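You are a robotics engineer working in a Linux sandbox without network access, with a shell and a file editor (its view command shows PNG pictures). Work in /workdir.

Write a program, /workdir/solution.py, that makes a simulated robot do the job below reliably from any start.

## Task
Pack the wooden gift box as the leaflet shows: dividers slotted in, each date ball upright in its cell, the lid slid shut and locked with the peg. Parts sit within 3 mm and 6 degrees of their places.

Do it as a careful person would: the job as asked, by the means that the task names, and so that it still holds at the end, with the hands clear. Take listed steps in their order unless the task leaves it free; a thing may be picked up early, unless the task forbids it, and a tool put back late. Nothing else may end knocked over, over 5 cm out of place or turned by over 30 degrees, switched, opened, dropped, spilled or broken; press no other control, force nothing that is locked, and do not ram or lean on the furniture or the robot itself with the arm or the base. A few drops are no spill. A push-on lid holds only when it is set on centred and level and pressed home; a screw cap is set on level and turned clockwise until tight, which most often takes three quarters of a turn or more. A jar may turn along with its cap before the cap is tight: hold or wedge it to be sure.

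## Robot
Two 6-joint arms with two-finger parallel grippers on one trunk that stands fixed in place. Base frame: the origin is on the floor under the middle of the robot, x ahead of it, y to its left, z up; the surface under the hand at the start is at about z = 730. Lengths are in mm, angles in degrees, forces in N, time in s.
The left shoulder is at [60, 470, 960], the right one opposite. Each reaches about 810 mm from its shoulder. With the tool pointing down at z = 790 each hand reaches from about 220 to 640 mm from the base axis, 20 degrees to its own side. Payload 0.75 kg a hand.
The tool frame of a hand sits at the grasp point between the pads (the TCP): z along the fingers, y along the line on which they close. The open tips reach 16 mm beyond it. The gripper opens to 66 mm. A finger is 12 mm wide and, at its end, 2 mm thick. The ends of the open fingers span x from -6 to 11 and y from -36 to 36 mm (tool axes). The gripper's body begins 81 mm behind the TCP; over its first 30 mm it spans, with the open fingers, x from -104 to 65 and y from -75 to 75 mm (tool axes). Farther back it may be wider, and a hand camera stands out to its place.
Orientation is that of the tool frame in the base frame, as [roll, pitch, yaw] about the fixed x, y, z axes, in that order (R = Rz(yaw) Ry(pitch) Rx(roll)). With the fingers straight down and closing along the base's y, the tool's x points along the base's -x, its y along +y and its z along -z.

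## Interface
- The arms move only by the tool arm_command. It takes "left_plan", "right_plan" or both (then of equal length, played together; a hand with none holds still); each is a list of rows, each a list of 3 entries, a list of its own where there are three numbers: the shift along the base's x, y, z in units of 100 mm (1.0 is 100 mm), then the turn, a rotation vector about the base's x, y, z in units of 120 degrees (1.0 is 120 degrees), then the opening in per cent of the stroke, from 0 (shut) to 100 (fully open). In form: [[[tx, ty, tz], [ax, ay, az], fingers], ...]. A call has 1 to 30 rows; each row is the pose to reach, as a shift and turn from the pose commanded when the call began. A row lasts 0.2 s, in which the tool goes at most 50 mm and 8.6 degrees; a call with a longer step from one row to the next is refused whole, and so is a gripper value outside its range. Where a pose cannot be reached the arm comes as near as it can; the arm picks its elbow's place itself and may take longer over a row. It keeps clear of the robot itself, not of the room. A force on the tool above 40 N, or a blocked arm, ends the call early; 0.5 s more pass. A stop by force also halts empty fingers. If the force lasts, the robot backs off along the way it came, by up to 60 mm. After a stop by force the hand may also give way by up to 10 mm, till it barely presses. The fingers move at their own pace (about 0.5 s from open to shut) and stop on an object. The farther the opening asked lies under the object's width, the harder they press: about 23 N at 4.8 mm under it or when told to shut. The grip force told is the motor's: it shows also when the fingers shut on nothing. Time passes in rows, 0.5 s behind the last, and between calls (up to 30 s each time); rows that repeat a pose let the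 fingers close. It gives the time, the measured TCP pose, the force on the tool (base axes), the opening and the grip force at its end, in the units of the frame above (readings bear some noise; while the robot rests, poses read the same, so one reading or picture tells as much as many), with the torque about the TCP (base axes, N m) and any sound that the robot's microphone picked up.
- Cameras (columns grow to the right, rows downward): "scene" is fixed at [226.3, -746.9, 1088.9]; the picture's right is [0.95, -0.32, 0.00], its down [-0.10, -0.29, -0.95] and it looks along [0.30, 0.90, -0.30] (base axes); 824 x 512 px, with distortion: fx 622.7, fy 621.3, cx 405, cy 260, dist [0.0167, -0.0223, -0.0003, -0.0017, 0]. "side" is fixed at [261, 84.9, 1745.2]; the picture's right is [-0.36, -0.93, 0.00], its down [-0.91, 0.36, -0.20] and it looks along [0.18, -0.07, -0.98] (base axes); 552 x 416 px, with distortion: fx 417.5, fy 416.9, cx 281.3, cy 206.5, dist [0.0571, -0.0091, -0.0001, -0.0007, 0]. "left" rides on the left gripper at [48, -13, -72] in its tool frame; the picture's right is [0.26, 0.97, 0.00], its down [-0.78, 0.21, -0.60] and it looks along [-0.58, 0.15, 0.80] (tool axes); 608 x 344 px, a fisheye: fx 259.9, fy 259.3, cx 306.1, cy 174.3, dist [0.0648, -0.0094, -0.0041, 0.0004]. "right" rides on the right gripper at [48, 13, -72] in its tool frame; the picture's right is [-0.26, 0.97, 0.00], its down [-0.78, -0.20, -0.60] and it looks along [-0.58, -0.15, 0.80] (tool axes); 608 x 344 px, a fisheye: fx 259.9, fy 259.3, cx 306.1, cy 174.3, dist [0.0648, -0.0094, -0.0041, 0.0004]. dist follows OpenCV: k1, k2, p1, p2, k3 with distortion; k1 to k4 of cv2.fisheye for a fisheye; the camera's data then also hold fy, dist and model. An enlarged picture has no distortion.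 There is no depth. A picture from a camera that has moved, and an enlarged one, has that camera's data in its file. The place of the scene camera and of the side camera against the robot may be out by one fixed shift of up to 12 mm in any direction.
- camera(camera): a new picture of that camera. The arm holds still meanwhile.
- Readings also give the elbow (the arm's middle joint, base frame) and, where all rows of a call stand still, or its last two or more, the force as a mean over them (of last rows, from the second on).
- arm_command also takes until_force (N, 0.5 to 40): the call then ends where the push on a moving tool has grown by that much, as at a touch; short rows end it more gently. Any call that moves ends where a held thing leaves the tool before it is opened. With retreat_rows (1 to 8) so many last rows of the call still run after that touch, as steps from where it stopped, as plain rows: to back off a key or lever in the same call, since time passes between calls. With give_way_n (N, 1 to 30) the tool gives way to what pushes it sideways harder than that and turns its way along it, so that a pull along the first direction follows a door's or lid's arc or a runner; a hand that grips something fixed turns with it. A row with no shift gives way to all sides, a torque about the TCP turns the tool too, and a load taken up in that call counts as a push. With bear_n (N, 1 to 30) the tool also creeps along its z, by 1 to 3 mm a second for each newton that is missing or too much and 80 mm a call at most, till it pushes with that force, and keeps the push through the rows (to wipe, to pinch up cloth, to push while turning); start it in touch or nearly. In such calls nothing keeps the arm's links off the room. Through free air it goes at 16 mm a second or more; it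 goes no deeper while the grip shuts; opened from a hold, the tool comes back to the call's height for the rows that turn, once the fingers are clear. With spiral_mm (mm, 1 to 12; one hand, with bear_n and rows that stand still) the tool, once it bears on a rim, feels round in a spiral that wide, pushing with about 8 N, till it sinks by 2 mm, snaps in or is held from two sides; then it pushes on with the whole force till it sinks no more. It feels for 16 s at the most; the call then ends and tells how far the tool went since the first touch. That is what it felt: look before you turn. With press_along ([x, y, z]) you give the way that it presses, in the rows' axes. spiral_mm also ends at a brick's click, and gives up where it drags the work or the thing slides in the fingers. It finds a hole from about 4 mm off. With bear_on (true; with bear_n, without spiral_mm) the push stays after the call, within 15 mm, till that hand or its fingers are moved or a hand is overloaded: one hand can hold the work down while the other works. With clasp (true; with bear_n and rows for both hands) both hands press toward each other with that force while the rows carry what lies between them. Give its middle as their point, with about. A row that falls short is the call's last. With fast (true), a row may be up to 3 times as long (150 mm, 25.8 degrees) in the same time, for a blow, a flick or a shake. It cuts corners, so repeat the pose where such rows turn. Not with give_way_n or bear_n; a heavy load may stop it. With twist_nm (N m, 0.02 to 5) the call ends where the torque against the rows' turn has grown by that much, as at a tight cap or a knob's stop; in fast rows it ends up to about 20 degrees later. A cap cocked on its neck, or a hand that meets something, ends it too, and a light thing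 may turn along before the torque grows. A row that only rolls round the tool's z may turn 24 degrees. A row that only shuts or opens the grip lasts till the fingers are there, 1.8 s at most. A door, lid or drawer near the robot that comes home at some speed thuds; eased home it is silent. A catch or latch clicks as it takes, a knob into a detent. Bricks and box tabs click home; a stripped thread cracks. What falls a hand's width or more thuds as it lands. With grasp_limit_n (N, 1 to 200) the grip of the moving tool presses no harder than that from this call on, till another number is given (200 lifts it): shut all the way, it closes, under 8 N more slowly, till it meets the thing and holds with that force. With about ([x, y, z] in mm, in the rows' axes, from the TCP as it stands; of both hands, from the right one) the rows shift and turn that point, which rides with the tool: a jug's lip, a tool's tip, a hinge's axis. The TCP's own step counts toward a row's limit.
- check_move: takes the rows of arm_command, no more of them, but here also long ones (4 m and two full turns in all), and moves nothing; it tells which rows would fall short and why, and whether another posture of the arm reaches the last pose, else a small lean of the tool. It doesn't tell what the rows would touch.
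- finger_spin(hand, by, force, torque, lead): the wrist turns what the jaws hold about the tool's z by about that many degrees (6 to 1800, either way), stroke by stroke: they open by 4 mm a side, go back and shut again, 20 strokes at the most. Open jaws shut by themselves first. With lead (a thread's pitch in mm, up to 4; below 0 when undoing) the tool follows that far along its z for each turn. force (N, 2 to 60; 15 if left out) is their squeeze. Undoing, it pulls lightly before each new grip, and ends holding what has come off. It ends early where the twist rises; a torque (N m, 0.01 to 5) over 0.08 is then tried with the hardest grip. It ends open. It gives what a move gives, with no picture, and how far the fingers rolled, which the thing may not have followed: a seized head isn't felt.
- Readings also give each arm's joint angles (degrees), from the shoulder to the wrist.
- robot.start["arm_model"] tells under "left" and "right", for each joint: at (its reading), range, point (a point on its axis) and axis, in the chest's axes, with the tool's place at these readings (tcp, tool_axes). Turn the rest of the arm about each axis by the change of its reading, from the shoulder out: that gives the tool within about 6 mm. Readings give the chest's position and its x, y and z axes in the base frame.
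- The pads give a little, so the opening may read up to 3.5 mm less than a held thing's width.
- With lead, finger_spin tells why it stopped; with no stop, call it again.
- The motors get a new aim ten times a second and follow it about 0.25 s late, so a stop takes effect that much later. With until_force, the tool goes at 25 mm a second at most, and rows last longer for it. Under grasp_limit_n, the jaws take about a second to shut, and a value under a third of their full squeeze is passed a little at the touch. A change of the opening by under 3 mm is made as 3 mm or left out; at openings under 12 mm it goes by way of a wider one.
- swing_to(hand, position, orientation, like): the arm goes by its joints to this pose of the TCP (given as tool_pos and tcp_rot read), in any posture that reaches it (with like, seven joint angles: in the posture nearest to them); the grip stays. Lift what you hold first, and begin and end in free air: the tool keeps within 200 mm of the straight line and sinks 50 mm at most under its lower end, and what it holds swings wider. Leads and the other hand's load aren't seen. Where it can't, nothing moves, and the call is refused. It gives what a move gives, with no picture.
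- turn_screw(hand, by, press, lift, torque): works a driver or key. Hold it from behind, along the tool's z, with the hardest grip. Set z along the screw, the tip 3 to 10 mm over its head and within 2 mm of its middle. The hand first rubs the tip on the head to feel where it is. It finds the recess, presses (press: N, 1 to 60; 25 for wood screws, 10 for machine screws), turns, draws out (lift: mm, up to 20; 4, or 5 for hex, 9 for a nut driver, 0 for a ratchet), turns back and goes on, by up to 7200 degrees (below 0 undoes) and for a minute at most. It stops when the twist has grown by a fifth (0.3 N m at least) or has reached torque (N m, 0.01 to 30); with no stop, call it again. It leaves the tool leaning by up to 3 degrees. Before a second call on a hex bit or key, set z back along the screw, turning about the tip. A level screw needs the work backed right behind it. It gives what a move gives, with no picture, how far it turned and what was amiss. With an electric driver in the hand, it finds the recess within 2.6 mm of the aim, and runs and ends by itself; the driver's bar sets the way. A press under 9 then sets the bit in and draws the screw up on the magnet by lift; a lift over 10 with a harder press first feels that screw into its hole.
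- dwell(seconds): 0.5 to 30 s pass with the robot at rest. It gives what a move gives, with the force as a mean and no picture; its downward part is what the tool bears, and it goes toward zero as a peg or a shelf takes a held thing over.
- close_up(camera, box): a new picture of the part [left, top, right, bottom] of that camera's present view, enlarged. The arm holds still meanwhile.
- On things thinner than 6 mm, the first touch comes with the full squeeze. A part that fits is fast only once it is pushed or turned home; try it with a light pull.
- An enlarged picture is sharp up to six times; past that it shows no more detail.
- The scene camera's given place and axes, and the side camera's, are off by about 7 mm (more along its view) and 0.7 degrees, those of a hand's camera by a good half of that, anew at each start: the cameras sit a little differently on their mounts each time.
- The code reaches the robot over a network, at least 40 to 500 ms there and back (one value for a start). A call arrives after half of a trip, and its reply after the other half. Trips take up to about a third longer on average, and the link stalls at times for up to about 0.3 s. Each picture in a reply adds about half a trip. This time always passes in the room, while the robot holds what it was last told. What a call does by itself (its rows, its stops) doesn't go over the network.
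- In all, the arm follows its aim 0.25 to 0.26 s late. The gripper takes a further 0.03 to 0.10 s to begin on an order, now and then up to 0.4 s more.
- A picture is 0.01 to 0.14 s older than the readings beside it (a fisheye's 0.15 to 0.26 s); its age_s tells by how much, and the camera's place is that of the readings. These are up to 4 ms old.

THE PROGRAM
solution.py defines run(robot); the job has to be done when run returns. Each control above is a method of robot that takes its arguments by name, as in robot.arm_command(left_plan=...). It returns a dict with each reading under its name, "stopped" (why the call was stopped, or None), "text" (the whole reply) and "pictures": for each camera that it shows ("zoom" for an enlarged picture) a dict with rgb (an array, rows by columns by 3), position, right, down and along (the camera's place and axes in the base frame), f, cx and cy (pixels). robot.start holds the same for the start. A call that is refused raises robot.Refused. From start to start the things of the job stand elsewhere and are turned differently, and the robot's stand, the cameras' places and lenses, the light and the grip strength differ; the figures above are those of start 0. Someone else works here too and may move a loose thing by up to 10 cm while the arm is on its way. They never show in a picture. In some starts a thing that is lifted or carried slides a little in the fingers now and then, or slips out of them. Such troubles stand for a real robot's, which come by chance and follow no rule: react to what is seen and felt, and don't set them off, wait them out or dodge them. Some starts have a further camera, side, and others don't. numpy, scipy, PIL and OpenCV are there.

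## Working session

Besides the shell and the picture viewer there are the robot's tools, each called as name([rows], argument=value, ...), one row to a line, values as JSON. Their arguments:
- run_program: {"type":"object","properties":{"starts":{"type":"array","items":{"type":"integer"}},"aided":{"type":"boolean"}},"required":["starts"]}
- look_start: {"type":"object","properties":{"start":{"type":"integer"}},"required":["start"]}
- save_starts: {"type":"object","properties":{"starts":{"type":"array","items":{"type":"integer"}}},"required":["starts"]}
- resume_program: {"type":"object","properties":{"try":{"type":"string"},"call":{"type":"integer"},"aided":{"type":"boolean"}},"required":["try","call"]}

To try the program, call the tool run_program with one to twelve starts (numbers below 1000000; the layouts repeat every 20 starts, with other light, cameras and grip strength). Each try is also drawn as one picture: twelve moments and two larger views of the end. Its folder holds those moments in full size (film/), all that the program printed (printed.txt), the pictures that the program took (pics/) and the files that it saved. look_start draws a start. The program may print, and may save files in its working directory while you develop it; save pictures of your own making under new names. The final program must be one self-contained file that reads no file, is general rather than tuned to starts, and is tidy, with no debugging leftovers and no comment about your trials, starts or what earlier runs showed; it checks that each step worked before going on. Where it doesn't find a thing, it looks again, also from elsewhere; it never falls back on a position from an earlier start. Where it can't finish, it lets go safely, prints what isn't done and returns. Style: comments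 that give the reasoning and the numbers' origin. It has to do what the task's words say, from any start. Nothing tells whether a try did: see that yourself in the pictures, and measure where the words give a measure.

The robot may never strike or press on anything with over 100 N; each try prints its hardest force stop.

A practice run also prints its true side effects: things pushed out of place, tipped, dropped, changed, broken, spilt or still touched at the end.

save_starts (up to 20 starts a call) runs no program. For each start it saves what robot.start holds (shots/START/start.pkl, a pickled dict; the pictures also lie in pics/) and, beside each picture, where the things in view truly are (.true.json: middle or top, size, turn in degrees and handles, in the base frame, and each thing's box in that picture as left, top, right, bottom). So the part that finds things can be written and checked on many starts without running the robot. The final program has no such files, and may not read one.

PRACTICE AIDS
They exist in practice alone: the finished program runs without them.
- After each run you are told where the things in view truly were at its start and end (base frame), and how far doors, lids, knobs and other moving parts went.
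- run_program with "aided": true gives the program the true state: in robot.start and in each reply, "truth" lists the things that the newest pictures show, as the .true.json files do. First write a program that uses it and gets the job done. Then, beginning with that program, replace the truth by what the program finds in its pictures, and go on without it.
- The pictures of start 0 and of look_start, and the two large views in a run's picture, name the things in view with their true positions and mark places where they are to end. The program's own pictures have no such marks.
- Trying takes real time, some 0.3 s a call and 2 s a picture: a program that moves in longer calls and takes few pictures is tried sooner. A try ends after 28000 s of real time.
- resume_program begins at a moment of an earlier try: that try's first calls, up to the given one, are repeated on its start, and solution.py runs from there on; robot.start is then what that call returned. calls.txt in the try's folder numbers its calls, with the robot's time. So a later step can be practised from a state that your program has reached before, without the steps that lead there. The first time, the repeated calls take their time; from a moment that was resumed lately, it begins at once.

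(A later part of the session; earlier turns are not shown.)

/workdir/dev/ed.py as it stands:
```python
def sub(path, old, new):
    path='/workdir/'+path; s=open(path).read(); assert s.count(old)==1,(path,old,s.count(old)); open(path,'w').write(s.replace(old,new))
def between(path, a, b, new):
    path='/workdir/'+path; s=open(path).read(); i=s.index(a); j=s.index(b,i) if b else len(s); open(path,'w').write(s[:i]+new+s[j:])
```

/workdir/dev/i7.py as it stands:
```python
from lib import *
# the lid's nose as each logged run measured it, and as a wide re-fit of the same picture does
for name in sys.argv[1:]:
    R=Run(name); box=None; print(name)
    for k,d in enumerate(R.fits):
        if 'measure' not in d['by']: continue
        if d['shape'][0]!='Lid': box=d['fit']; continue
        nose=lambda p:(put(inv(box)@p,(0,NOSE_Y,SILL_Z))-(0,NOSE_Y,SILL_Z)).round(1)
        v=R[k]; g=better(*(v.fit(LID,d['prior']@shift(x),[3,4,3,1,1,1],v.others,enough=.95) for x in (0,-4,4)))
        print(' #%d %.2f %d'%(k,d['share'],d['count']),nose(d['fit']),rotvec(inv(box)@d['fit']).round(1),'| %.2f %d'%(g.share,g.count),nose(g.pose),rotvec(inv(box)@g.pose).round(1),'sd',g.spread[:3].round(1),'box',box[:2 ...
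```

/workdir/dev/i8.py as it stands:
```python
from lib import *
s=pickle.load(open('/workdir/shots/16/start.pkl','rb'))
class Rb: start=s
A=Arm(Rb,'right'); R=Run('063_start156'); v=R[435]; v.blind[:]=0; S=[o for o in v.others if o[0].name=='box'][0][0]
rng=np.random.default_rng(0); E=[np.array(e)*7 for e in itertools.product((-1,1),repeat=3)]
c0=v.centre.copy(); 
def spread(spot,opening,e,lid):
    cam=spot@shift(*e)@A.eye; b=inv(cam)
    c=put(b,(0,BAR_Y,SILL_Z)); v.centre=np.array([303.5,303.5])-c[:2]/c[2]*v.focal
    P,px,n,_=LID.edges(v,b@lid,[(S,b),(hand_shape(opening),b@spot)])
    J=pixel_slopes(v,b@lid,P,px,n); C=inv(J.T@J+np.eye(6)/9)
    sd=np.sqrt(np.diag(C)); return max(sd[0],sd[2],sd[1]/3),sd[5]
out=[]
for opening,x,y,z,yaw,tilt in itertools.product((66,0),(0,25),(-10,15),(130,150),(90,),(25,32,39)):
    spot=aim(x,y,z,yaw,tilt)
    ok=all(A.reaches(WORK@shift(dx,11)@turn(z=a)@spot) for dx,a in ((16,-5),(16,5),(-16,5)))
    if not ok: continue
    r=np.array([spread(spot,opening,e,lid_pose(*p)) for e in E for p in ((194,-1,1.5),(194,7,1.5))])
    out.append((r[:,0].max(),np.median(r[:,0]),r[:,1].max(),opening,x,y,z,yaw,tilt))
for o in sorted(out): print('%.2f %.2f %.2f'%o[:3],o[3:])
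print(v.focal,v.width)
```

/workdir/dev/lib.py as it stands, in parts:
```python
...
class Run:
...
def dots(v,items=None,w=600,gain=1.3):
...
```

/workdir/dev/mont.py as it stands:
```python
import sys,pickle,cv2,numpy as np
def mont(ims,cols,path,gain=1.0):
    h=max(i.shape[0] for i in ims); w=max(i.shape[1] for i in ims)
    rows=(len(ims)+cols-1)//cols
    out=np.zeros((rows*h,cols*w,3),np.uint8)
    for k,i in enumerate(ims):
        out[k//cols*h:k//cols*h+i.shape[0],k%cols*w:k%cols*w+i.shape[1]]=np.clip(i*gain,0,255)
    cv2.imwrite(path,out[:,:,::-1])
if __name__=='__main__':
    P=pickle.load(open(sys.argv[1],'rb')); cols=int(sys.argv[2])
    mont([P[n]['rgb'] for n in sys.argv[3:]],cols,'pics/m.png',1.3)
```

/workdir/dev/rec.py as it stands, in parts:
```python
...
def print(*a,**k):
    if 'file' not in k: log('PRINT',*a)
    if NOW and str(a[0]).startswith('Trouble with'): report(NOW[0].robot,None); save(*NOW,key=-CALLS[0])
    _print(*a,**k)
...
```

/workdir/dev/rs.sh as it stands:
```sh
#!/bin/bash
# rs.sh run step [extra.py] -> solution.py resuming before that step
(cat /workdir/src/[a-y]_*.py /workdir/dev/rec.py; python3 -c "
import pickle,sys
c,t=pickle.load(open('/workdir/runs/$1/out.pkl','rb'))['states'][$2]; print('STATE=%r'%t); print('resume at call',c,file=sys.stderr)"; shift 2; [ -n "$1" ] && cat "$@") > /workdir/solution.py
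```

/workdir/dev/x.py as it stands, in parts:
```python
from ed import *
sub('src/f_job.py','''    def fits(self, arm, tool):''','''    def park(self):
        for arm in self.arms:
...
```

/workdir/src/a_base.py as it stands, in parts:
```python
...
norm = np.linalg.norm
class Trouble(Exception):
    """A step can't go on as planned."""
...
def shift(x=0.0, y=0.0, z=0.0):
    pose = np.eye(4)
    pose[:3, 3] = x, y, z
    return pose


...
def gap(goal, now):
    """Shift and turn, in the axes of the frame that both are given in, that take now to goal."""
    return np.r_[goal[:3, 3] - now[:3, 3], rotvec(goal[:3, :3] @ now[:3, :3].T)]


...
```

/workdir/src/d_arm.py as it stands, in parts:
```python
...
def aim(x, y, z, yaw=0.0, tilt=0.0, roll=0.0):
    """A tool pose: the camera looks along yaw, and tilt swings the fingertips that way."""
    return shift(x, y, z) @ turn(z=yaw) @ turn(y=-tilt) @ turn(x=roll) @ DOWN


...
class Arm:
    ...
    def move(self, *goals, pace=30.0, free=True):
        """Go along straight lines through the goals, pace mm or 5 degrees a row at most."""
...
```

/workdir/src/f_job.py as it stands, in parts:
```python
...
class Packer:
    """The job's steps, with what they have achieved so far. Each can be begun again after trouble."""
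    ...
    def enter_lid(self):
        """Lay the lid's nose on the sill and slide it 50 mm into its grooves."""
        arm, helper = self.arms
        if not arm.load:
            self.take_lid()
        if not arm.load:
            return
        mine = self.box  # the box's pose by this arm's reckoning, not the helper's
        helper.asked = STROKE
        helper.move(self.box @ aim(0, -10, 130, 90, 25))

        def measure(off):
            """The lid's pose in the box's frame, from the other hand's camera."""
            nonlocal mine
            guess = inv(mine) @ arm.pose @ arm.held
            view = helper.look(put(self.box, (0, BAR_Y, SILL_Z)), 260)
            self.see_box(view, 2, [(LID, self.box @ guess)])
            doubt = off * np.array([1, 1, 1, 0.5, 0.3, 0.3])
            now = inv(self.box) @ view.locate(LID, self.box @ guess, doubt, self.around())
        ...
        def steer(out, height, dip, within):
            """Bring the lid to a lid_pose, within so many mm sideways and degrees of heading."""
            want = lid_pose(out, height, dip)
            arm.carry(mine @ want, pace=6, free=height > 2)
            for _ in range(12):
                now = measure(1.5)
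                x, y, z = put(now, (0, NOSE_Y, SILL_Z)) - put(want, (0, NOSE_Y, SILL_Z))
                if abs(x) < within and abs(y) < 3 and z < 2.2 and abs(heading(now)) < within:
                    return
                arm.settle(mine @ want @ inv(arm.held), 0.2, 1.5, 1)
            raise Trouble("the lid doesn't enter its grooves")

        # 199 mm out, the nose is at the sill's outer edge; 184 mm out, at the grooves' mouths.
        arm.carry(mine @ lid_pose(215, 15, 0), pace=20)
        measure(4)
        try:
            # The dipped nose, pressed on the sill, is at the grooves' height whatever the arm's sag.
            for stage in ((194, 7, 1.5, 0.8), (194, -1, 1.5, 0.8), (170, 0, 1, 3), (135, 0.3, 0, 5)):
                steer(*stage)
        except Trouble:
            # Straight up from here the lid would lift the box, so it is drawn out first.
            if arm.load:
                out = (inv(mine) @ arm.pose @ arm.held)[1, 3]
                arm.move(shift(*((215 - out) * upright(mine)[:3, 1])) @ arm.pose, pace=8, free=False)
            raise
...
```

```bash
cd /workdir; cat src/b_view.py
```

```text
# ---------------------------------------------------------------- pictures

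class View:
    """A picture with its lens. pose is the camera's place as the robot reads it."""

    def __init__(self, picture):
        self.rgb = picture["rgb"]
        self.height, self.width = self.rgb.shape[:2]
        self.focal = np.array([picture["f"], picture.get("fy", picture["f"])])
        self.fisheye = picture.get("model") == "fisheye"
        # A fisheye's centre counts from the corner of the first pixel, not from its middle.
        self.centre = np.array([picture["cx"], picture["cy"]]) - 0.5 * self.fisheye
        self.dist = np.asarray(picture.get("dist", np.zeros(5)), float)
        self.pose = shift(*picture["position"])
        axes = np.array([picture["right"], picture["down"], picture["along"]]).T
        self.pose[:3, :3] = Rotation.from_matrix(axes).as_matrix()
        smooth = cv2.GaussianBlur(self.rgb.astype(np.float32), (0, 0), 0.6)  # against the grain
        self.colour = smooth + 8  # the 8 keeps the noise of dark pixels out of the ratios
        # All wood has 1.6 times as much red as blue, or more. What is broad, dark and grey instead
        # is the robot or a corner of the fisheye.
        smooth = cv2.GaussianBlur(smooth, (0, 0), 1.2)
        grey = (smooth[..., 0] < 1.25 * smooth[..., 2] + 4) & (smooth.max(2) < 90)
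        grey = cv2.morphologyEx(grey.astype(np.uint8), cv2.MORPH_OPEN, np.ones((7, 7), np.uint8))
        self.blind = cv2.dilate(grey, np.ones((7, 7), np.uint8))
        self.hands = []  # (shape, pose) of the fingers that may stand in the way

    def pixels(self, points):
        """Where points, given in the camera's frame, fall in the picture (OpenCV's lens models).

        The polynomials are cut off well outside the picture, where they would fold back into it.
        """
        k = self.dist
        if self.fisheye:
            radius = np.maximum(np.hypot(points[..., 0], points[..., 1]), 1e-9)
            angle = np.arctan2(radius, points[..., 2])
            a2 = np.minimum(angle, 1.5) ** 2
            bent = angle * (1 + a2 * (k[0] + a2 * (k[1] + a2 * (k[2] + a2 * k[3]))))
            return points[..., :2] * (bent / radius)[..., None] * self.focal + self.centre
        x, y = np.moveaxis(points[..., :2] / np.maximum(points[..., 2:], 1e-3), -1, 0)
        r2 = np.minimum(x * x + y * y, 2.0)
        gain = 1 + r2 * (k[0] + r2 * k[1])
        flat = np.stack([x * gain + 2 * k[2] * x * y + k[3] * (r2 + 2 * x * x),
                         y * gain + 2 * k[3] * x * y + k[2] * (r2 + 2 * y * y)], -1)
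        return flat * self.focal + self.centre

    def rays(self, pixels):
        """Unit rays in the camera's frame through the pixels."""
        pixels = np.asarray(pixels, float)
        flat = (pixels - self.centre) / self.focal
        for _ in range(8):
            if self.fisheye:
                angle = norm(flat, axis=-1, keepdims=True)
                rays = np.concatenate([flat * np.sinc(angle / np.pi), np.cos(angle)], -1)
            else:
                rays = unit(np.concatenate([flat, np.ones_like(flat[..., :1])], -1))
            flat = flat + (pixels - self.pixels(rays)) / self.focal
        return rays

    def sample(self, image, pixels):
        """Bilinear look-up at an (n, m, 2) array of pixels."""
        return cv2.remap(image, pixels.astype(np.float32), None, cv2.INTER_LINEAR,
                         borderMode=cv2.BORDER_REPLICATE)

    def usable(self, pixels):
        """Which pixels lie in the picture and not on the robot."""
        col, row = np.moveaxis(np.rint(np.clip(pixels, -9, 1e4)).astype(int), -1, 0)
        inside = (col > 1) & (row > 1) & (col < self.width - 2) & (row < self.height - 2)
        return inside & (self.blind[row * inside, col * inside] == 0)

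    def map(self, z, middle, half, step=1.0):
        """The picture laid on the level plane at z: colours, usable cells, and the cells' places."""
        ticks = np.arange(-half, half + 0.1, step)
        places = np.stack(np.meshgrid(middle[0] + ticks, middle[1] + ticks, [z], indexing="ij"), -1)[:, :, 0]
        pixels = self.pixels(put(inv(self.pose), places))
        return self.sample(self.colour, pixels), self.usable(pixels), places

    def middle(self, z):
        """Where the camera's axis meets the level plane at z."""
        return self.pose[:3, 3] + self.pose[:3, 2] * (z - self.pose[2, 3]) / self.pose[2, 2]

    def fit(self, shape, prior, doubt, others=(), enough=0.75):
        """The Fit of a shape near prior, whose standard errors in its own axes are doubt.

        others holds (shape, pose) of the things that may stand before or behind it.
        """
        back = inv(self.pose)
        others = [(other, back @ place) for other, place in list(others) + self.hands]
        fit = fit_shape(self, shape, back @ prior, doubt, others, enough)
        fit.pose = self.pose @ fit.pose
        return fit

    def locate(self, shape, guess, doubt, others=(), wider=3.0):
        """The pose of a thing that should be near guess. A poor fit is tried again more widely."""
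        fit = self.fit(shape, guess, doubt, others)
        # A fit that has caught on a neighbouring edge still finds a bit more than the least share.
        if fit.share < shape.least + 0.22:
            wide = self.fit(shape, guess, np.multiply(wider, doubt), others)
            if wide.share > fit.share + 0.1 and wide.count > fit.count:
                fit = wide
        if not shape.shown_by(fit):
            raise Trouble(f"the {shape.name} isn't seen where it should be")
        return fit.pose


# Rough RGB of the materials; only their ratios count. ANY stands for a look that isn't known.
# PALE is birch that faces up inside the box, where it gets more light than the sides do.
WALNUT, BIRCH, PALE, FELT, TABLE, GOLD, BRASS, COCONUT, PISTACHIO, COCOA, ANY = range(11)
COLOURS = np.log(np.array([(92, 48, 32), (150, 114, 74), (225, 175, 118), (160, 122, 45), (165, 112, 72),
                           (190, 145, 55), (125, 82, 20), (185, 167, 150), (100, 108, 48),
                           (60, 34, 24), (1, 1, 1)]) + 8.0)
# Shading moves all three channels alike by about 0.2; grain and tint move each by about 0.06.
SCATTER = inv(0.2 ** 2 * np.ones((3, 3)) + 0.06 ** 2 * np.eye(3))


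class Shape:
    """A thing as blocks (x range, y range, z range, material) in its own frame, before a ground.

    It counts as seen where the share least of its expected edge points is found, and fewest of them.
    """

    def __init__(self, name, blocks, ground=TABLE, spacing=3.0, least=0.5, fewest=30):
        self.name, self.least, self.fewest = name, least, fewest
        spans = np.sort(np.array([block[:3] for block in blocks], float), axis=2)
        self.low, self.high = spans[..., 0], spans[..., 1]
        self.material = np.array([block[3] for block in blocks] + [ground])
        points, along = [], []
        for span, material in zip(spans, self.material):
            for axis in range(3 if material != ANY else 0):
                count = int(np.ceil(np.ptp(span[axis]) / spacing))
                ticks = span[axis, 0] + np.ptp(span[axis]) * (np.arange(count) + 0.5) / count
                ranges = [ticks if other == axis else span[other] for other in range(3)]
                points += list(itertools.product(*ranges))
                along += [np.eye(3)[axis]] * (4 * count)
        self.points, self.along = np.array(points), np.array(along)

    def shown_by(self, fit):
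        return fit.share >= self.least and fit.count >= self.fewest

    def cast(self, eye, rays):
        """The material that each ray from eye meets first, and how far off (own frame)."""
        rays = np.where(np.abs(rays) < 1e-9, 1e-9, rays).astype(np.float32)
        enter, leave = 0.0, np.inf
        for axis in range(3):
            a = (self.low[:, axis] - eye[axis]).astype(np.float32) / rays[:, axis, None]
            b = (self.high[:, axis] - eye[axis]).astype(np.float32) / rays[:, axis, None]
            enter, leave = np.maximum(enter, np.minimum(a, b)), np.minimum(leave, np.maximum(a, b))
        reach = np.c_[np.where(enter < leave, enter, np.inf), np.full(len(rays), 1e5)]
        return self.material[reach.argmin(1)], reach.min(1)

    def edges(self, view, pose, others=()):
        """Points of the edges that part two materials in the view.

        Gives the points, their pixels, the normals there and the colour step along each normal.
        others holds (shape, pose) of things around; all poses are in the camera's frame.
        """
        keep = view.usable(view.pixels(put(pose, self.points)))
        points, along = self.points[keep], self.along[keep]
        eye = inv(pose)[:3, 3]
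        rays, distance = unit(points - eye), norm(points - eye, axis=1)
        across = unit(np.cross(rays, along))
        # Rays just beside an edge, and 1.5 pixels off, tell what is seen on its two sides.
        beside = np.vstack([unit(rays + across * k / view.focal[0]) for k in (0.3, -0.3, 1.5, -1.5)])
        material, reach = self.cast(eye, beside)
        for shape, place in others:
            link = inv(place) @ pose
            theirs, their_reach = shape.cast(inv(place)[:3, 3], beside @ link[:3, :3].T)
            material = np.where(their_reach < reach, theirs, material)
            reach = np.minimum(reach, their_reach)
        plus, minus, far_plus, far_minus = material.reshape(4, -1)
        keep = (plus != minus) & (plus == far_plus) & (minus == far_minus)
        keep &= (plus != ANY) & (minus != ANY) & (reach.reshape(4, -1)[:2].min(0) > distance - 2)
        keep &= np.abs((rays * along).sum(1)) < 0.97  # an edge seen end-on has no clear direction
        points, along, across = points[keep], along[keep], across[keep]
        pixels = view.pixels(put(pose, points))
        normals = unit(view.pixels(put(pose, points + 0.1 * along)) - pixels)[:, ::-1] * (1, -1)
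        aside = view.pixels(put(pose, points + 0.1 * across)) - pixels
        normals *= np.sign((normals * aside).sum(1))[:, None]
        return points, pixels, normals, COLOURS[plus[keep]] - COLOURS[minus[keep]]


class Round(Shape):
    """A turned thing of one material: convex parts, each given as (height, radius) circles.

    Each outline is sampled at 70 points; it has only a place to be found, for which 9 will do.
    """

    def __init__(self, name, parts, material, ground=BIRCH, least=0.5):
        blocks = [((-r, r), (-r, r), (part[0][0], part[-1][0]), ANY)
                  for part in parts for r in [max(radius for _, radius in part)]]
        super().__init__(name, blocks, ground, least=least, fewest=9)
        self.own, self.ground = material, ground
        angles = np.radians(np.arange(0, 360, 4))
        self.parts = [np.array([(r * np.cos(a), r * np.sin(a), z) for z, r in part for a in angles])
                      for part in parts]

    def edges(self, view, pose, others=()):
        """As for blocks, but the edges are the outline, which changes with the view."""
        rims, outlines = [], []
        for part in self.parts:
            flat = put(pose, part)
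            flat = flat[:, :2] / np.maximum(flat[:, 2:], 1)
            corners = part[cv2.convexHull(flat.astype(np.float32), returnPoints=False)[:, 0]]
            corners = np.vstack([corners, corners[:1]])
            outline = view.pixels(put(pose, corners))
            run = np.r_[0, np.cumsum(norm(np.diff(outline, axis=0), axis=1))]
            ticks = np.linspace(0, run[-1], 70, endpoint=False)
            rims.append(np.array([np.interp(ticks, run, c) for c in corners.T]).T)
            outlines.append(outline.astype(np.float32))
        points = np.vstack(rims)
        pixels = view.pixels(put(pose, points)).reshape(len(rims), -1, 2)
        normals = unit(np.roll(pixels, -1, 1) - np.roll(pixels, 1, 1))[..., ::-1] * (1, -1)
        pixels, normals = pixels.reshape(-1, 2), normals.reshape(-1, 2)
        beyond = pixels + 1.5 * normals
        keep = view.usable(pixels)
        for outline in outlines:
            keep &= np.array([cv2.pointPolygonTest(outline, tuple(p), False) < 0 for p in beyond.tolist()])
        behind, reach = np.full(len(points), self.ground), np.full(len(points), 1e5)
        for shape, place in others:
            theirs, their_reach = shape.cast(inv(place)[:3, 3], view.rays(beyond) @ place[:3, :3])
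            behind, reach = np.where(their_reach < reach, theirs, behind), np.minimum(reach, their_reach)
        keep &= (behind != ANY) & (reach > norm(put(pose, points), axis=1) - 2)
        return points[keep], pixels[keep], normals[keep], COLOURS[behind[keep]] - COLOURS[self.own]


def edge_profiles(view, pixels, normals, steps, reach):
    """How well the colour step at each half pixel along each normal matches the expected one."""
    ticks = np.arange(-2 * reach - 2, 2 * reach + 3) / 2
    lines = pixels[:, None] + normals[:, None] * ticks[:, None]
    tangents = (normals[:, ::-1] * (1, -1))[:, None]
    colour = sum(view.sample(view.colour, lines + k * tangents) for k in (-1.2, 0, 1.2)) / 3
    # Ratios are the same under any exposure or tint. A logarithm would draw a blurred edge toward
    # its dark side, so the short profiles that place an edge are divided by their mean instead.
    colour = colour / colour.mean(1, keepdims=True) if reach < 5 else np.log(colour)
    weights = steps @ SCATTER
    level = np.einsum("nmc,nc->nm", colour, weights / (weights * steps).sum(1, keepdims=True))
    return (level[:, 4:] - level[:, :-4]) * view.usable(lines[:, 2:-2])


def pixel_slopes(view, pose, points, pixels, normals):
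    """Pixels that each edge point moves along its normal for a mm or degree of the pose."""
    return np.array([((view.pixels(put(pose @ step_pose(0.01 * e), points)) - pixels)
                      * normals).sum(1) / 0.01 for e in np.eye(6)]).T


class Fit:
    """A fitted pose; share: the part of the expected edges found; spread: its standard errors."""

    def __init__(self, pose, share=0.0, count=0, spread=np.full(6, np.inf)):
        self.pose, self.share, self.count, self.spread = pose, share, count, spread


def better(*fits):
    """The fit that finds the most edges while missing the fewest."""
    return max(fits, key=lambda fit: fit.count * fit.share)


def search_pose(view, shape, pose, doubt, others, rng):
    """Cross-entropy search for the pose that lays the most edges on matching colour steps.

    Each round tries 700 poses and narrows in on the best 45. The steps are blurred as much as the
    tries are still spread, so that a near miss scores too.
    """
    points, pixels, normals, steps = shape.edges(view, pose, others)
    if len(points) < 12:  # two for each of the six unknowns
        return pose
    pick = rng.permutation(len(points))[:400]
    points, pixels, normals, steps = points[pick], pixels[pick], normals[pick], steps[pick]
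    slopes = pixel_slopes(view, pose, points, pixels, normals)
    reach = int(np.clip(3 * np.median(norm(slopes * doubt, axis=1)), 5, 70))
    # Wood grain makes steps of up to 0.08 of an edge's; no single strong edge may outvote the rest.
    match = np.tanh(2.5 * np.maximum(edge_profiles(view, pixels, normals, steps, reach) - 0.08, 0))
    match[:, [0, -1]] = 0
    mean, root = np.zeros(6), np.diag(doubt)
    for _ in range(14):
        blur = np.clip(0.35 * np.median(norm(slopes @ root, axis=1)), 0.5, 8)
        soft = gaussian_filter1d(match, 2 * blur, axis=1, mode="constant") * np.sqrt(blur)
        tries = mean + rng.standard_normal((700, 6)) @ root.T
        index = np.clip(np.rint(2 * (tries @ slopes.T + reach)).astype(int), 0, 4 * reach)
        score = soft[np.arange(len(points)), index].mean(1) - 0.002 * ((tries / doubt) ** 2).sum(1)
        best = tries[np.argsort(-score)[:45]]
        spread = 0.75 * np.cov(best.T) + 0.25 * root @ root.T
        mean, root = best.mean(0), np.linalg.cholesky(spread + 1e-12 * np.eye(6))
    return pose @ step_pose(mean)


def edge_offsets(view, pixels, normals, steps, reach):
    """Sub-pixel offset of the matching step near each edge point, and whether there is one.

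    The top of a parabola through the nearest peak gives the offset. In shade an edge keeps only
    a fifth of its contrast, so peaks from 0.14 on count.
    """
    match = edge_profiles(view, pixels, normals, steps, reach)
    ticks = np.arange(-2 * reach, 2 * reach + 1) / 2
    peak = (match * np.exp(-(ticks / reach) ** 2))[:, 1:-1].argmax(1) + 1
    rows = np.arange(len(match))
    for _ in range(2):
        peak = np.clip(peak + np.sign(match[rows, peak + 1] - match[rows, peak]).clip(0)
                       - np.sign(match[rows, peak - 1] - match[rows, peak]).clip(0),
                       1, len(ticks) - 2).astype(int)
    left, top, right = (match[rows, peak + k] for k in (-1, 0, 1))
    fine = 0.25 * (left - right) / np.minimum(left - 2 * top + right, -1e-6)
    return ticks[peak] + np.clip(fine, -0.5, 0.5), (top > 0.14) & (top >= np.maximum(left, right))


def polish_pose(view, shape, pose, prior, doubt, others):
    """Robust least squares on the sub-pixel edges, held loosely to the prior pose."""
    for reach in (4, 3, 2):
        points, pixels, normals, steps = shape.edges(view, pose, others)
        if len(points) < 12:
            return Fit(pose)
        offsets, found = edge_offsets(view, pixels, normals, steps, reach)
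        slopes = pixel_slopes(view, pose, points, pixels, normals)
        link = inv(pose) @ prior
        back, six = np.r_[link[:3, 3], rotvec(link)], np.zeros(6)
        for _ in range(6):
            # Neighbouring edge points err alike, so each counts as if it were good to 1 pixel.
            weights = found / (1 + ((offsets - slopes @ six) / (0.25 * reach)) ** 2)
            normal = slopes.T @ (slopes * weights[:, None]) + np.diag(doubt ** -2.0)
            six = np.linalg.solve(normal, slopes.T @ (weights * offsets) + back / doubt ** 2)
        pose = pose @ step_pose(six)
    good = found & (np.abs(offsets - slopes @ six) < 1.0)
    return Fit(pose, good.mean(), int(good.sum()), np.sqrt(np.diag(inv(normal))))


def fit_shape(view, shape, prior, doubt, others=(), enough=0.7):
    """Search, then polish, with new random tries until enough of the edges are found."""
    doubt = np.array(doubt, float)
    best = Fit(prior)
    for seed in range(4):
        rng = np.random.default_rng(seed)
        pose = search_pose(view, shape, prior, doubt, others, rng)
        pose = search_pose(view, shape, pose, 0.35 * doubt, others, rng)
        best = better(best, polish_pose(view, shape, pose, prior, doubt, others))
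        if best.share >= enough:
            break
    return best
```

```bash
cd /workdir/dev; python3 - <<'E'
from ed import *
sub('src/f_job.py','''        helper.move(self.box @ aim(0, -10, 130, 90, 25))
''','''        # From here both side lines of the lid show beside the fingers; one alone leaves 2 mm in doubt.
        helper.move(self.box @ aim(20, 15, 150, 90, 39))
''')
sub('src/f_job.py','''                now = measure(1.5)
                x, y, z =''','''                now = measure(1.5)
                # A lid that runs free takes the box along by 2 mm at most.
                if norm(gap(self.box, stood)[:2]) > 6:
                    raise Trouble("the lid jams and shoves the box")
                x, y, z =''')
sub('src/f_job.py','''        measure(4)
        try:''','''        measure(4)
        stood = self.box
        try:''')
E
awk 'length>110' ../src/*.py; cat > until18.py <<'E'
UNTIL=18
E
./rs.sh 063_start156 17 until18.py
```

```text
resume at call 540
```

resume_program(try="063_start156", call=540, aided=true)

```text
start 156: the program ran to its end; ended at 999 s after 31 calls; force stops 0; side effects: none; picture: runs/064_start156/film.png
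truly, at the start (base frame, mm): wooden gift box middle [509.0, 62.0, 757.0], turned -96.0 degrees; long divider middle [412.0, 311.0, 752.0], turned -88.0 degrees; short divider middle [348.0, 308.0, 752.0], turned -88.0 degrees; long divider middle [444.0, 312.0, 752.0], turned -88.0 degrees; short divider middle [380.0, 309.0, 752.0], turned -88.0 degrees; coconut date ball middle [436.0, -146.0, 756.0], turned -92.0 degrees; coconut date ball middle [433.0, -216.0, 756.0], turned -92.0 degrees; coconut date ball middle [431.0, -286.0, 756.0], turned -92.0 degrees; pistachio date ball middle [511.0, -148.0, 756.0], turned -92.0 degrees; pistachio date ball middle [508.0, -218.0, 756.0], turned -92.0 degrees; pistachio date ball middle [506.0, -288.0, 756.0], turned -92.0 degrees; cocoa date ball middle [586.0, -151.0, 756.0], turned -92.0 degrees; cocoa date ball middle [583.0, -221.0, 756.0], turned -92.0 degrees; cocoa date ball middle [581.0, -291.0, 756.0], turned -92.0 degrees; sliding window lid middle [563.0, 318.0, 757.0], turned -88.0 degrees; brass peg middle [365.0, -298.0, 760.0], turned -92.0 degrees
truly, at the end (base frame, mm): wooden gift box middle [378.0, 26.0, 757.0], turned -90.0 degrees; long divider middle [351.0, 23.0, 748.0], turned -90.0 degrees; short divider middle [378.0, -6.0, 748.0], turned 0.0 degrees; long divider middle [404.0, 23.0, 748.0], turned -90.0 degrees; short divider middle [378.0, 53.0, 748.0], turned 0.0 degrees; coconut date ball middle [325.0, -35.0, 752.0], turned -94.0 degrees; coconut date ball middle [377.0, 23.0, 752.0], turned -127.0 degrees; coconut date ball middle [431.0, 82.0, 752.0], turned -113.0 degrees; pistachio date ball middle [431.0, 23.0, 752.0], turned -128.0 degrees; pistachio date ball middle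 [377.0, -35.0, 752.0], turned -32.0 degrees; pistachio date ball middle [324.0, 82.0, 752.0], turned -104.0 degrees; cocoa date ball middle [378.0, 82.0, 752.0], turned -93.0 degrees; cocoa date ball middle [326.0, 23.0, 752.0], turned -117.0 degrees; cocoa date ball middle [431.0, -35.0, 752.0], turned -152.0 degrees; sliding window lid middle [378.0, 164.0, 782.0], turned -90.0 degrees; brass peg middle [365.0, -298.0, 760.0], turned -92.0 degrees
```

```bash
cd /workdir/dev; python3 i7.py 064_start156; python3 - <<'E'
from lib import *
R=Run('064_start156'); ks=[k for k,d in enumerate(R.fits) if 'measure' in d['by'] and d['shape'][0]=='Lid']
ims=[dots(R[k],w=500) for k in (ks[1],ks[-2],ks[-1])]
cv2.imwrite('/workdir/pics/x.png',np.hstack(ims)[:,:,::-1])
for k,d in enumerate(R.fits):
    if 'measure' in d['by'] and d['shape'][0]!='Lid': print(k,'%.2f'%d['share'],d['count'],d['fit'][:3,3])
E
grep move ../runs/064_start156/log.txt | cut -c1-150
```

```text
064_start156
 #5 0.82 385 [  4.6 216.3  18.4] [-1.2 -1.4  0.5] | 0.83 389 [  4.6 216.3  18.4] [-1.2 -1.4  0.5] sd [0.2 0.5 0.2] box [370.  27.]
 #7 0.87 488 [ -1.3 194.7   7.2] [1.5 0.2 0. ] | 0.87 489 [ -1.3 194.7   7.2] [1.5 0.2 0. ] sd [0.1 0.2 0.1] box [370.  26.]
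 #9 0.89 500 [  0.6 193.6   8.1] [ 1.3 -0.3 -0. ] | 0.89 501 [  0.6 193.6   8.1] [ 1.3 -0.3 -0. ] sd [0.1 0.2 0.1] box [370.  26.]
 #11 0.91 527 [  1.1 193.2   1.7] [ 0.7 -0.8  0.1] | 0.92 529 [  1.1 193.2   1.7] [ 0.7 -0.8  0.1] sd [0.1 0.2 0.1] box [369.  26.]
 #13 0.92 534 [  0.7 192.7   1.3] [ 1.1 -0.6 -0.2] | 0.92 535 [  0.7 192.7   1.3] [ 1.1 -0.6 -0.2] sd [0.1 0.2 0.1] box [369.  26.]
 #15 0.91 535 [  0.2 193.3   0.7] [ 1.3 -0.5 -0.1] | 0.91 535 [  0.2 193.3   0.7] [ 1.3 -0.5 -0.1] sd [0.1 0.2 0.1] box [369.  26.]
 #17 0.94 581 [  0.7 169.   -0.4] [0.6 0.1 0.2] | 0.94 582 [  0.7 169.   -0.4] [0.6 0.1 0.2] sd [0.1 0.1 0.1] box [369.  26.]
 #19 0.83 504 [  0.1 135.3   0.2] [-0.4  0.1  0.3] | 0.84 507 [  0.1 135.3   0.2] [-0.4  0.1  0.3] sd [0.  0.1 0.1] box [369.  26.]
4 0.85 941 [370.08  26.58 728.59]
6 0.85 929 [369.76  26.41 728.17]
8 0.85 931 [369.54  26.25 727.91]
10 0.86 933 [369.32  26.11 727.64]
12 0.86 926 [369.12  25.99 727.43]
14 0.87 939 [368.96  25.91 727.18]
16 0.85 916 [368.76  25.85 726.92]
18 0.84 904 [368.65  25.62 726.82]
541   move l follow__<move [510. 370. 910.] by 407.4 miss [0.1 1.9 0.4] F [-0.7  0.6 -1.2]
543   move l follow__<move [555.8 414.9 816.1] by 113.3 miss [ 0.2 -0.3  0.4] F [ 1.4  0.4 -0.2]
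545   move l follow__<move [553.3 415.  770.9] by 45.6 miss [-0.4 -0.3 -0.8] F [-4.6  1.  -0.8]
548   move l follow__<move [553.1 414.6 820.8] by 50.4 miss [-0.3 -0.6 -4.5] F [ 7.5 -0.8 -4.2]
550   move r follow__<move [391.3  42.4 879.8] by 307.7 miss [-3.  -0.9 -6.2] F [ 2.   0.7 -2.5]
551   move l follow__<move [374.3 339.8 808.3] by 193.6 miss [ 2.6 -0.   4.2] F [-0.2  0.1 -2.6]
553   move l follow__<move [374.1 316.6 809.9] by 23.5 miss [-1.   1.   0.4] F [-2.3  0.6 -2.6]
555   move l follow__<settle [374.4 316.8 810.3] by 1.5 miss [ 0.5 -0.6 -0.1] F [ 1.7 -0.5 -3.3]
557   move l follow__<move [374.3 316.6 801.6] by 8.6 miss [ 0.9 -0.6  0.4] F [-1.6  2.  -3.8]
559   move l follow__<move [374.8 316.4 801.8] by 0.7 miss [ 1.  -1.   0.8] F [-2.3  0.5 -1.6]
561   move l follow__<settle [374.8 316.6 802.7] by 1.6 miss [ 0.6 -0.5  0.2] F [-2.1  0.1 -3.6]
563   move l follow__<move [374.8 293.  800.5] by 23.3 miss [ 0.1 -1.  -0.9] F [ 3.5 -3.1 -4.2]
565   move l follow__<move [374.8 258.2 797. ] by 33.8 miss [-1.   0.2 -0.7] F [-0.6  0.7 -2.8]
568   move l follow__<move [374.  258.3 841.4] by 45.0 miss [ 0.1 -0.5  1.1] F [-0.1 -0.4 -0.5]
```

View /workdir/pics/x.png

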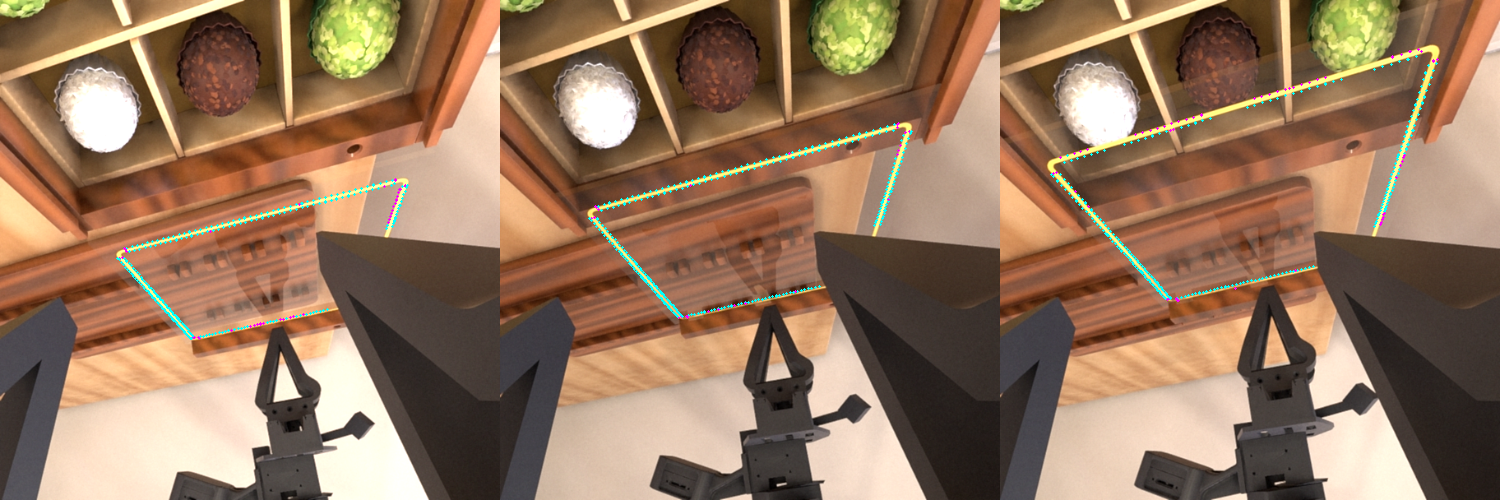

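```bash
cd /workdir/dev; cat > jam.py <<'E'
UNTIL=19
_lp=lid_pose; _rec=Packer.recover; JAM=[1]
def lid_pose(out,height,dip): return shift(3.5*JAM[0],0,0)@_lp(out,height,dip)
def rec_(self): JAM[0]=0; _rec(self)
Packer.recover=rec_
E
./rs.sh 060_start130 17 jam.py
```

```text
resume at call 572
```

resume_program(try="060_start130", call=572, aided=true)

```text
start 130: the program ran to its end; ended at 1138 s after 87 calls; force stops 0; side effects: none; picture: runs/065_start130/film.png
truly, at the start (base frame, mm): wooden gift box middle [537.0, 31.0, 757.0], turned -93.0 degrees; long divider middle [408.0, 307.0, 752.0], turned -89.0 degrees; short divider middle [344.0, 306.0, 752.0], turned -89.0 degrees; long divider middle [440.0, 307.0, 752.0], turned -89.0 degrees; short divider middle [376.0, 306.0, 752.0], turned -89.0 degrees; coconut date ball middle [450.0, -134.0, 756.0], turned -92.0 degrees; coconut date ball middle [448.0, -204.0, 756.0], turned -92.0 degrees; coconut date ball middle [446.0, -274.0, 756.0], turned -92.0 degrees; pistachio date ball middle [525.0, -136.0, 756.0], turned -92.0 degrees; pistachio date ball middle [523.0, -206.0, 756.0], turned -92.0 degrees; pistachio date ball middle [521.0, -276.0, 756.0], turned -92.0 degrees; cocoa date ball middle [600.0, -138.0, 756.0], turned -92.0 degrees; cocoa date ball middle [598.0, -208.0, 756.0], turned -92.0 degrees; cocoa date ball middle [596.0, -278.0, 756.0], turned -92.0 degrees; sliding window lid middle [559.0, 309.0, 757.0], turned -89.0 degrees; brass peg middle [380.0, -287.0, 760.0], turned -92.0 degrees
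truly, at the end (base frame, mm): wooden gift box middle [374.0, 19.0, 757.0], turned -94.0 degrees; long divider middle [348.0, 18.0, 748.0], turned -94.0 degrees; short divider middle [372.0, -13.0, 748.0], turned -4.0 degrees; long divider middle [400.0, 15.0, 748.0], turned -94.0 degrees; short divider middle [376.0, 45.0, 748.0], turned -4.0 degrees; coconut date ball middle [319.0, -38.0, 752.0], turned -97.0 degrees; coconut date ball middle [374.0, 15.0, 752.0], turned -131.0 degrees; coconut date ball middle [431.0, 71.0, 752.0], turned -93.0 degrees; pistachio date ball middle [428.0, 13.0, 752.0], turned -142.0 degrees; pistachio date ball middle [370.0, -42.0, 752.0], turned -36.0 degrees; pistachio date ball middle [325.0, 78.0, 752.0], turned -106.0 degrees; cocoa date ball middle [377.0, 75.0, 752.0], turned -87.0 degrees; cocoa date ball middle [321.0, 20.0, 752.0], turned -121.0 degrees; cocoa date ball middle [424.0, -46.0, 752.0], turned -154.0 degrees; sliding window lid middle [374.0, 22.0, 783.0], turned -94.0 degrees; brass peg middle [380.0, -287.0, 760.0], turned -92.0 degrees
Trouble with entering the lid: the lid jams and shoves the box.
```

```bash
cd /workdir/dev; python3 i7.py 065_start130;  grep -v '^[0-9]* #' ../runs/065_start130/log.txt | cut -c1-150 | head -50
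```

```text
065_start130
 #7 0.84 400 [  5.9 218.2  14.2] [ 1.  -0.8  0.5] | 0.85 402 [  5.5 217.1  14.9] [ 0.9 -0.8  0.5] sd [0.8 2.7 1.2] box [374.  29.]
 #10 0.90 495 [  0.4 190.8   9.4] [ 1.3 -0.1 -0.5] | 0.90 495 [  0.4 190.8   9.4] [ 1.3 -0.1 -0.5] sd [0.1 0.2 0.1] box [374.  30.]
 #13 0.90 499 [  4.8 194.9   6.1] [ 1.8 -0.1  0.4] | 0.90 499 [  4.8 194.9   6.1] [ 1.8 -0.1  0.4] sd [0.1 0.2 0.1] box [374.  30.]
 #16 0.89 493 [  2.4 193.5   7.5] [ 1.4  0.  -0.2] | 0.89 493 [  2.4 193.5   7.5] [ 1.4  0.  -0.2] sd [0.1 0.2 0.1] box [374.  30.]
 #19 0.89 495 [  3.6 193.5   7.7] [ 1.4 -0.   0.1] | 0.89 495 [  3.6 193.5   7.7] [ 1.4 -0.   0.1] sd [0.1 0.2 0.1] box [374.  30.]
 #22 0.92 519 [  4.3 192.8   2. ] [ 0.9 -0.5  0. ] | 0.92 519 [  4.3 192.8   2. ] [ 0.9 -0.5  0. ] sd [0.1 0.2 0.1] box [374.  30.]
 #25 0.92 519 [  4.1 193.1   1.7] [ 1.1 -0.6  0.1] | 0.92 519 [  4.1 193.1   1.7] [ 1.1 -0.6  0.1] sd [0.1 0.2 0.1] box [374.  30.]
 #28 0.92 519 [  4.5 193.3   2. ] [ 1.1 -0.4 -0.2] | 0.92 519 [  4.4 193.3   2. ] [ 1.1 -0.4 -0.2] sd [0.1 0.2 0.1] box [374.  30.]
 #31 0.92 521 [  4.5 193.2   1.6] [ 0.9 -0.7 -0. ] | 0.92 521 [  4.4 193.2   1.6] [ 0.8 -0.7 -0.1] sd [0.1 0.2 0.1] box [374.  30.]
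 #34 0.91 522 [  4.4 193.3   1.2] [ 1.  -1.  -0.1] | 0.91 522 [  4.4 193.3   1.2] [ 1.  -1.  -0.1] sd [0.1 0.2 0.1] box [374.  30.]
 #37 0.91 519 [  4.  193.3   1.8] [ 0.8 -0.6  0.2] | 0.91 519 [  4.  193.3   1.8] [ 0.8 -0.6  0.2] sd [0.1 0.2 0.1] box [374.  30.]
 #40 0.91 519 [  4.  193.3   1.7] [ 0.9 -0.6  0.1] | 0.91 519 [  4.  193.3   1.7] [ 0.9 -0.6  0.1] sd [0.1 0.2 0.1] box [374.  30.]
 #43 0.91 520 [  3.5 194.2   1.5] [ 1.  -0.7  0.2] | 0.91 520 [  3.4 194.2   1.5] [ 1.  -0.7  0.2] sd [0.1 0.2 0.1] box [374.  30.]
 #46 0.91 520 [  3.2 193.8   1.2] [ 1.  -0.9 -0.2] | 0.91 520 [  3.1 193.8   1.2] [ 1.  -1.  -0.2] sd [0.1 0.2 0.1] box [374.  29.]
 #48 0.89 535 [  4.2 180.9   1.4] [-0.7 -1.1  2.7] | 0.89 536 [  4.2 180.9   1.4] [-0.7 -1.1  2.7] sd [0.1 0.1 0.1] box [375.  24.]
 #50 0.84 508 [  4.4 180.6   1.3] [-0.7 -0.9  2.8] | 0.85 517 [  4.5 180.6   1.3] [-0.7 -0.9  2.9] sd [0.1 0.1 0.1] box [376.  18.]
 #53 0.85 448 [ -1.9 213.8   9.4] [ 1.4 -4.3 -0.2] | 0.85 448 [ -1.9 213.8   9.4] [ 1.4 -4.3 -0.2] sd [0.1 0.3 0.1] box [377.  18.]
 #55 0.91 512 [ -0.8 192.6   6.6] [ 1.5  0.1 -0.3] | 0.92 513 [ -0.8 192.5   6.7] [ 1.5  0.1 -0.3] sd [0.1 0.2 0.1] box [376.  18.]
 #57 0.90 503 [ -0.1 194.1   6.4] [1.7 0.3 0. ] | 0.90 503 [ -0.1 194.    6.4] [1.7 0.3 0. ] sd [0.1 0.2 0.1] box [376.  18.]
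 #59 0.91 521 [ -0.2 193.9  -0.4] [ 1.4  0.1 -0. ] | 0.93 531 [ -0.2 193.8  -0.3] [ 1.4  0.1 -0. ] sd [0.1 0.2 0.1] box [376.  18.]
 #61 0.92 552 [  0.3 169.9  -0.1] [ 1.2  0.1 -0.1] | 0.93 558 [  0.3 169.8  -0. ] [ 1.1  0.1 -0.1] sd [0.1 0.1 0.1] box [376.  18.]
 #63 0.84 477 [  0.1 135.6   0.5] [0.2 0.2 0.1] | 0.84 478 [  0.1 135.6   0.5] [0.2 0.2 0.1] sd [0.  0.1 0.1] box [376.  17.]
572 STEP 17 entering the lid t=0
573   move l follow__<move [510. 370. 910.] by 401.4 miss [0.9 2.2 0.7] F [-2.1  0.5 -0.4]
575   move l follow__<move [564.3 401.1 817. ] by 111.7 miss [ 2.  -0.7 -0.2] F [ 5.7 -0.8  1. ]
577   move l follow__<move [565.6 401.3 770.5] by 46.3 miss [-0.3 -0.  -1.1] F [-5.4  0.6 -1. ]
578   move l follow__<move [565.6 401.3 770.5] by 1.1 miss [2.2 0.5 1.6] F [ 8.  -1.1  0.6]
579   move l follow__<move [565.6 401.3 770.5] by 2.8 miss [1.  0.3 0. ] F [10.3 -1.2  0.1]
580   move l follow__<settle [565.6 401.3 770.6] by 1.0 miss [ 0.1 -0.4 -0.2] F [-3.6  0.2 -0.1]
582 grip left 0 -> 13.3 25.7
583   move l follow__<move [565.6 401.  820. ] by 49.5 miss [-3.4  0.7 -7.8] F [ 2.5  0.  -6. ]
585   move r follow__<move [395.5  44.2 879.7] by 307.4 miss [-0.8 -0.3 -0.5] F [ 3.8  4.3 -1.2]
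586   move l follow__<move [382.5 342.1 813.6] by 189.4 miss [ 2.  -0.4  2.2] F [ 5.  -1.6 -3.3]
588   move l follow__<move [383.8 317.2 810.7] by 25.1 miss [-1.1 -0.6  0.2] F [ 3.7 -2.6 -1.5]
590   move l follow__<move [384.2 319.6 809.1] by 3.9 miss [0.2 1.  0.3] F [ 2.2 -0.5 -3.8]
592   move l follow__<settle [384.3 319.8 809.3] by 0.8 miss [-0.1 -0.4  0.3] F [-1.9 -0.1 -3.1]
594   move l follow__<settle [384.5 319.9 809.6] by 0.5 miss [-0.1 -0.4  0.2] F [ 1.1 -0.9 -3.4]
596   move l follow__<move [384.5 319.8 801.4] by 8.4 miss [ 0.7 -0.8  1. ] F [-0.6  1.  -3.2]
598   move l follow__<settle [384.6 319.9 802.4] by 1.1 miss [ 0.  -0.8  0.2] F [ 2.6 -1.  -3.4]
600   move l follow__<move [384.6 319.8 801.1] by 1.7 miss [ 1.3 -0.7  2.1] F [-1.8  2.2 -2. ]
602   move l follow__<move [384.5 319.7 801.4] by 2.3 miss [ 1.2 -0.7  0.5] F [ 2.4 -2.2 -1.4]
604   move l follow__<settle [384.9 319.5 802. ] by 1.0 miss [ 0.8 -0.5  0. ] F [ 0.7 -1.4 -3.7]
606   move l follow__<move [384.8 319.5 801.6] by 1.1 miss [-0.4 -0.3  0.4] F [ 0.8 -1.2 -1.1]
608   move l follow__<settle [384.6 319.6 802. ] by 0.5 miss [-0.2 -0.4  0.1] F [ 1.6 -1.6 -3.8]
610   move l follow__<move [384.6 319.7 801.4] by 0.8 miss [-0.9  0.2  1.1] F [-6.4  2.3 -1. ]
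612   move l follow__<move [384.8 319.4 801.4] by 1.6 miss [ 0.2 -0.   0.4] F [-5.2  2.7 -1.1]
614   move l follow__<move [385.2 295.6 799.7] by 23.8 miss [ 1.   5.4 -1.7] F [-4.3  4.9 -0.5]
616   move l follow__<move [394.9 289.1 800.7] by 15.1 miss [ 0.9  5.1 -2.2] F [ 1.6  2.  -1. ]
618   move l follow__<move [397.8 329.2 798.5] by 35.1 miss [-0.9 -0.2 -1.8] F [-0.1  1.3 -4.2]
618 PRINT Trouble with entering the lid: the lid jams and shoves the box.
619 TRUTHS [('wooden gift box', [374.0, 21.0, 757.0], -94.0, 0), ('long divider', [348.0, 20.0, 748.0], -94.0, 0), ('short divider', [372.0, -12.0, 74
620   move l follow__<move [396.9 329.  865. ] by 68.4 miss [-0.6 -0.3 -0.1] F [ 5.5 -2.  -1.8]
621 grip right 66.0 -> 66.0 0.1
624   move r follow__<move [400. -82. 910.] by 182.3 miss [0.4 0.5 0.3] F [3.4 3.5 0.6]
626 grip right 66.0 -> 66.0 0.2
629   move r follow__<move [398.3  31.4 879.8] by 293.6 miss [-0.3 -1.1  0.3] F [-2.7 -5.3 -0.3]
630   move l follow__<move [401.3 329.7 813.6] by 98.7 miss [-1.1 -1.5 -1. ] F [ 0.2  0.2 -3.7]
632   move l follow__<move [402.  308.1 810.4] by 20.3 miss [-0.4 -2.  -0.3] F [ 4.7 -1.9 -2.9]
634   move l follow__<settle [401.5 307.6 810.1] by 1.4 miss [0.1 0.  0. ] F [ 1.3 -0.9 -2.2]
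636   move l follow__<move [401.1 307.6 802.2] by 7.9 miss [0.9 0.1 0.6] F [ 1.3 -1.9 -0.9]
638   move l follow__<move [400.4 284.  802.1] by 23.7 miss [ 0.6  0.2 -0.4] F [ 1.5 -0.4 -4.5]
640   move l follow__<move [397.9 249.8 798.9] by 34.6 miss [-0.   0.3  0.1] F [ 2.8 -1.1 -2.8]
642 grip left 30 -> 30.4 0.1
643   move l follow__<move [397.8 249.8 844. ] by 45.0 miss [ 0.8 -0.7  0.6] F [ 5.7 -4.  -1.2]
643 STEP 18 shutting the lid t=1104
644   move r follow__<move [373.6 -12.3 868.7] by 50.3 miss [ 0.3 -0.2 -0.8] F [ 4.9  7.9 -0.6]
646   move r follow__<move [ 369.2 -106.7  840.3] by 98.3 miss [ 1.3 -0.5  0.2] F [ 0.1 -0.7 -1.5]
647   move r follow__<move [370.3 -93.9 770.3] by 71.5 miss [-1.   0.8  1.1] F [-6.2 -5.3 -0.1]
648   move l follow__<move [395.5 241.7 847.1] by 8.4 miss [ 0.4  0.6 -0. ] F [ 4.8 -2.7 -2.9]
649   move l follow__<move [395.5 241.7 797.1] by 50.0 miss [-0.8  1.2  0.5] F [-4.8  2.3 -2.4]
650   move l follow__<move [385.4  83.1 797.4] by 160.1 miss [ 3.6  6.8 -3.3] F [-6.2  9.1 -0.8]
651   move l follow__<move [386.5 100.  797.3] by 11.0 miss [ 1.  -0.6 -3.1] F [ 6.4 -6.9 -2.9]
```

```bash
cd /workdir/dev; sed -e 's/itertools.product((66,0),(0,25),(-10,15),(130,150),(90,),(25,32,39))/itertools.product((66,),(0,20,-15),(15,30),(150,165),(90,),(39,45))/' -e 's/for p in ((194,-1,1.5),(194,7,1.5))/for p in ((194,-1,1.5),(194,7,1.5),(217,15,0))/' i8.py > i9.py; time python3 i9.py
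```

```text
0.06 0.05 0.05 (66, 20, 30, 165, 90, 45)
0.07 0.05 0.06 (66, 20, 30, 150, 90, 45)
0.07 0.05 0.04 (66, -15, 30, 165, 90, 45)
0.07 0.05 0.05 (66, -15, 30, 150, 90, 45)
0.07 0.05 0.06 (66, 0, 30, 165, 90, 45)
0.07 0.05 0.05 (66, -15, 15, 165, 90, 45)
0.07 0.05 0.06 (66, 20, 15, 165, 90, 45)
0.07 0.05 0.05 (66, -15, 15, 150, 90, 45)
0.08 0.05 0.06 (66, 0, 30, 150, 90, 45)
0.08 0.06 0.05 (66, -15, 30, 165, 90, 39)
0.08 0.05 0.06 (66, 20, 15, 150, 90, 45)
0.08 0.05 0.06 (66, 0, 15, 165, 90, 45)
0.08 0.06 0.05 (66, 20, 30, 165, 90, 39)
0.09 0.05 0.06 (66, 0, 15, 150, 90, 45)
0.09 0.06 0.05 (66, -15, 15, 165, 90, 39)
0.09 0.05 0.06 (66, 0, 30, 165, 90, 39)
0.10 0.06 0.07 (66, -15, 15, 150, 90, 39)
0.10 0.05 0.06 (66, 20, 30, 150, 90, 39)
0.10 0.06 0.06 (66, 20, 15, 165, 90, 39)
0.11 0.06 0.07 (66, -15, 30, 150, 90, 39)
0.12 0.06 0.06 (66, 0, 15, 165, 90, 39)
0.13 0.05 0.06 (66, 0, 30, 150, 90, 39)
0.35 0.06 0.08 (66, 0, 15, 150, 90, 39)
0.35 0.06 0.07 (66, 20, 15, 150, 90, 39)
[500.4 500.4] 608
real	0m6.768s
user	0m6.844s
sys	0m0.080s
```

```bash
cd /workdir/dev; python3 - <<'E'
from ed import *
sub('src/f_job.py','aim(20, 15, 150, 90, 39)','aim(10, 25, 160, 90, 45)')
E
sed -e 's/itertools.product((66,),(0,20,-15),(15,30),(150,165),(90,),(39,45))/[(66,10,25,160,90,45)]/' i9.py > i10.py; python3 i10.py; ./rs.sh 063_start156 17 until18.py
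```

```text
0.07 0.05 0.06 (66, 10, 25, 160, 90, 45)
[500.4 500.4] 608resume at call 540
```

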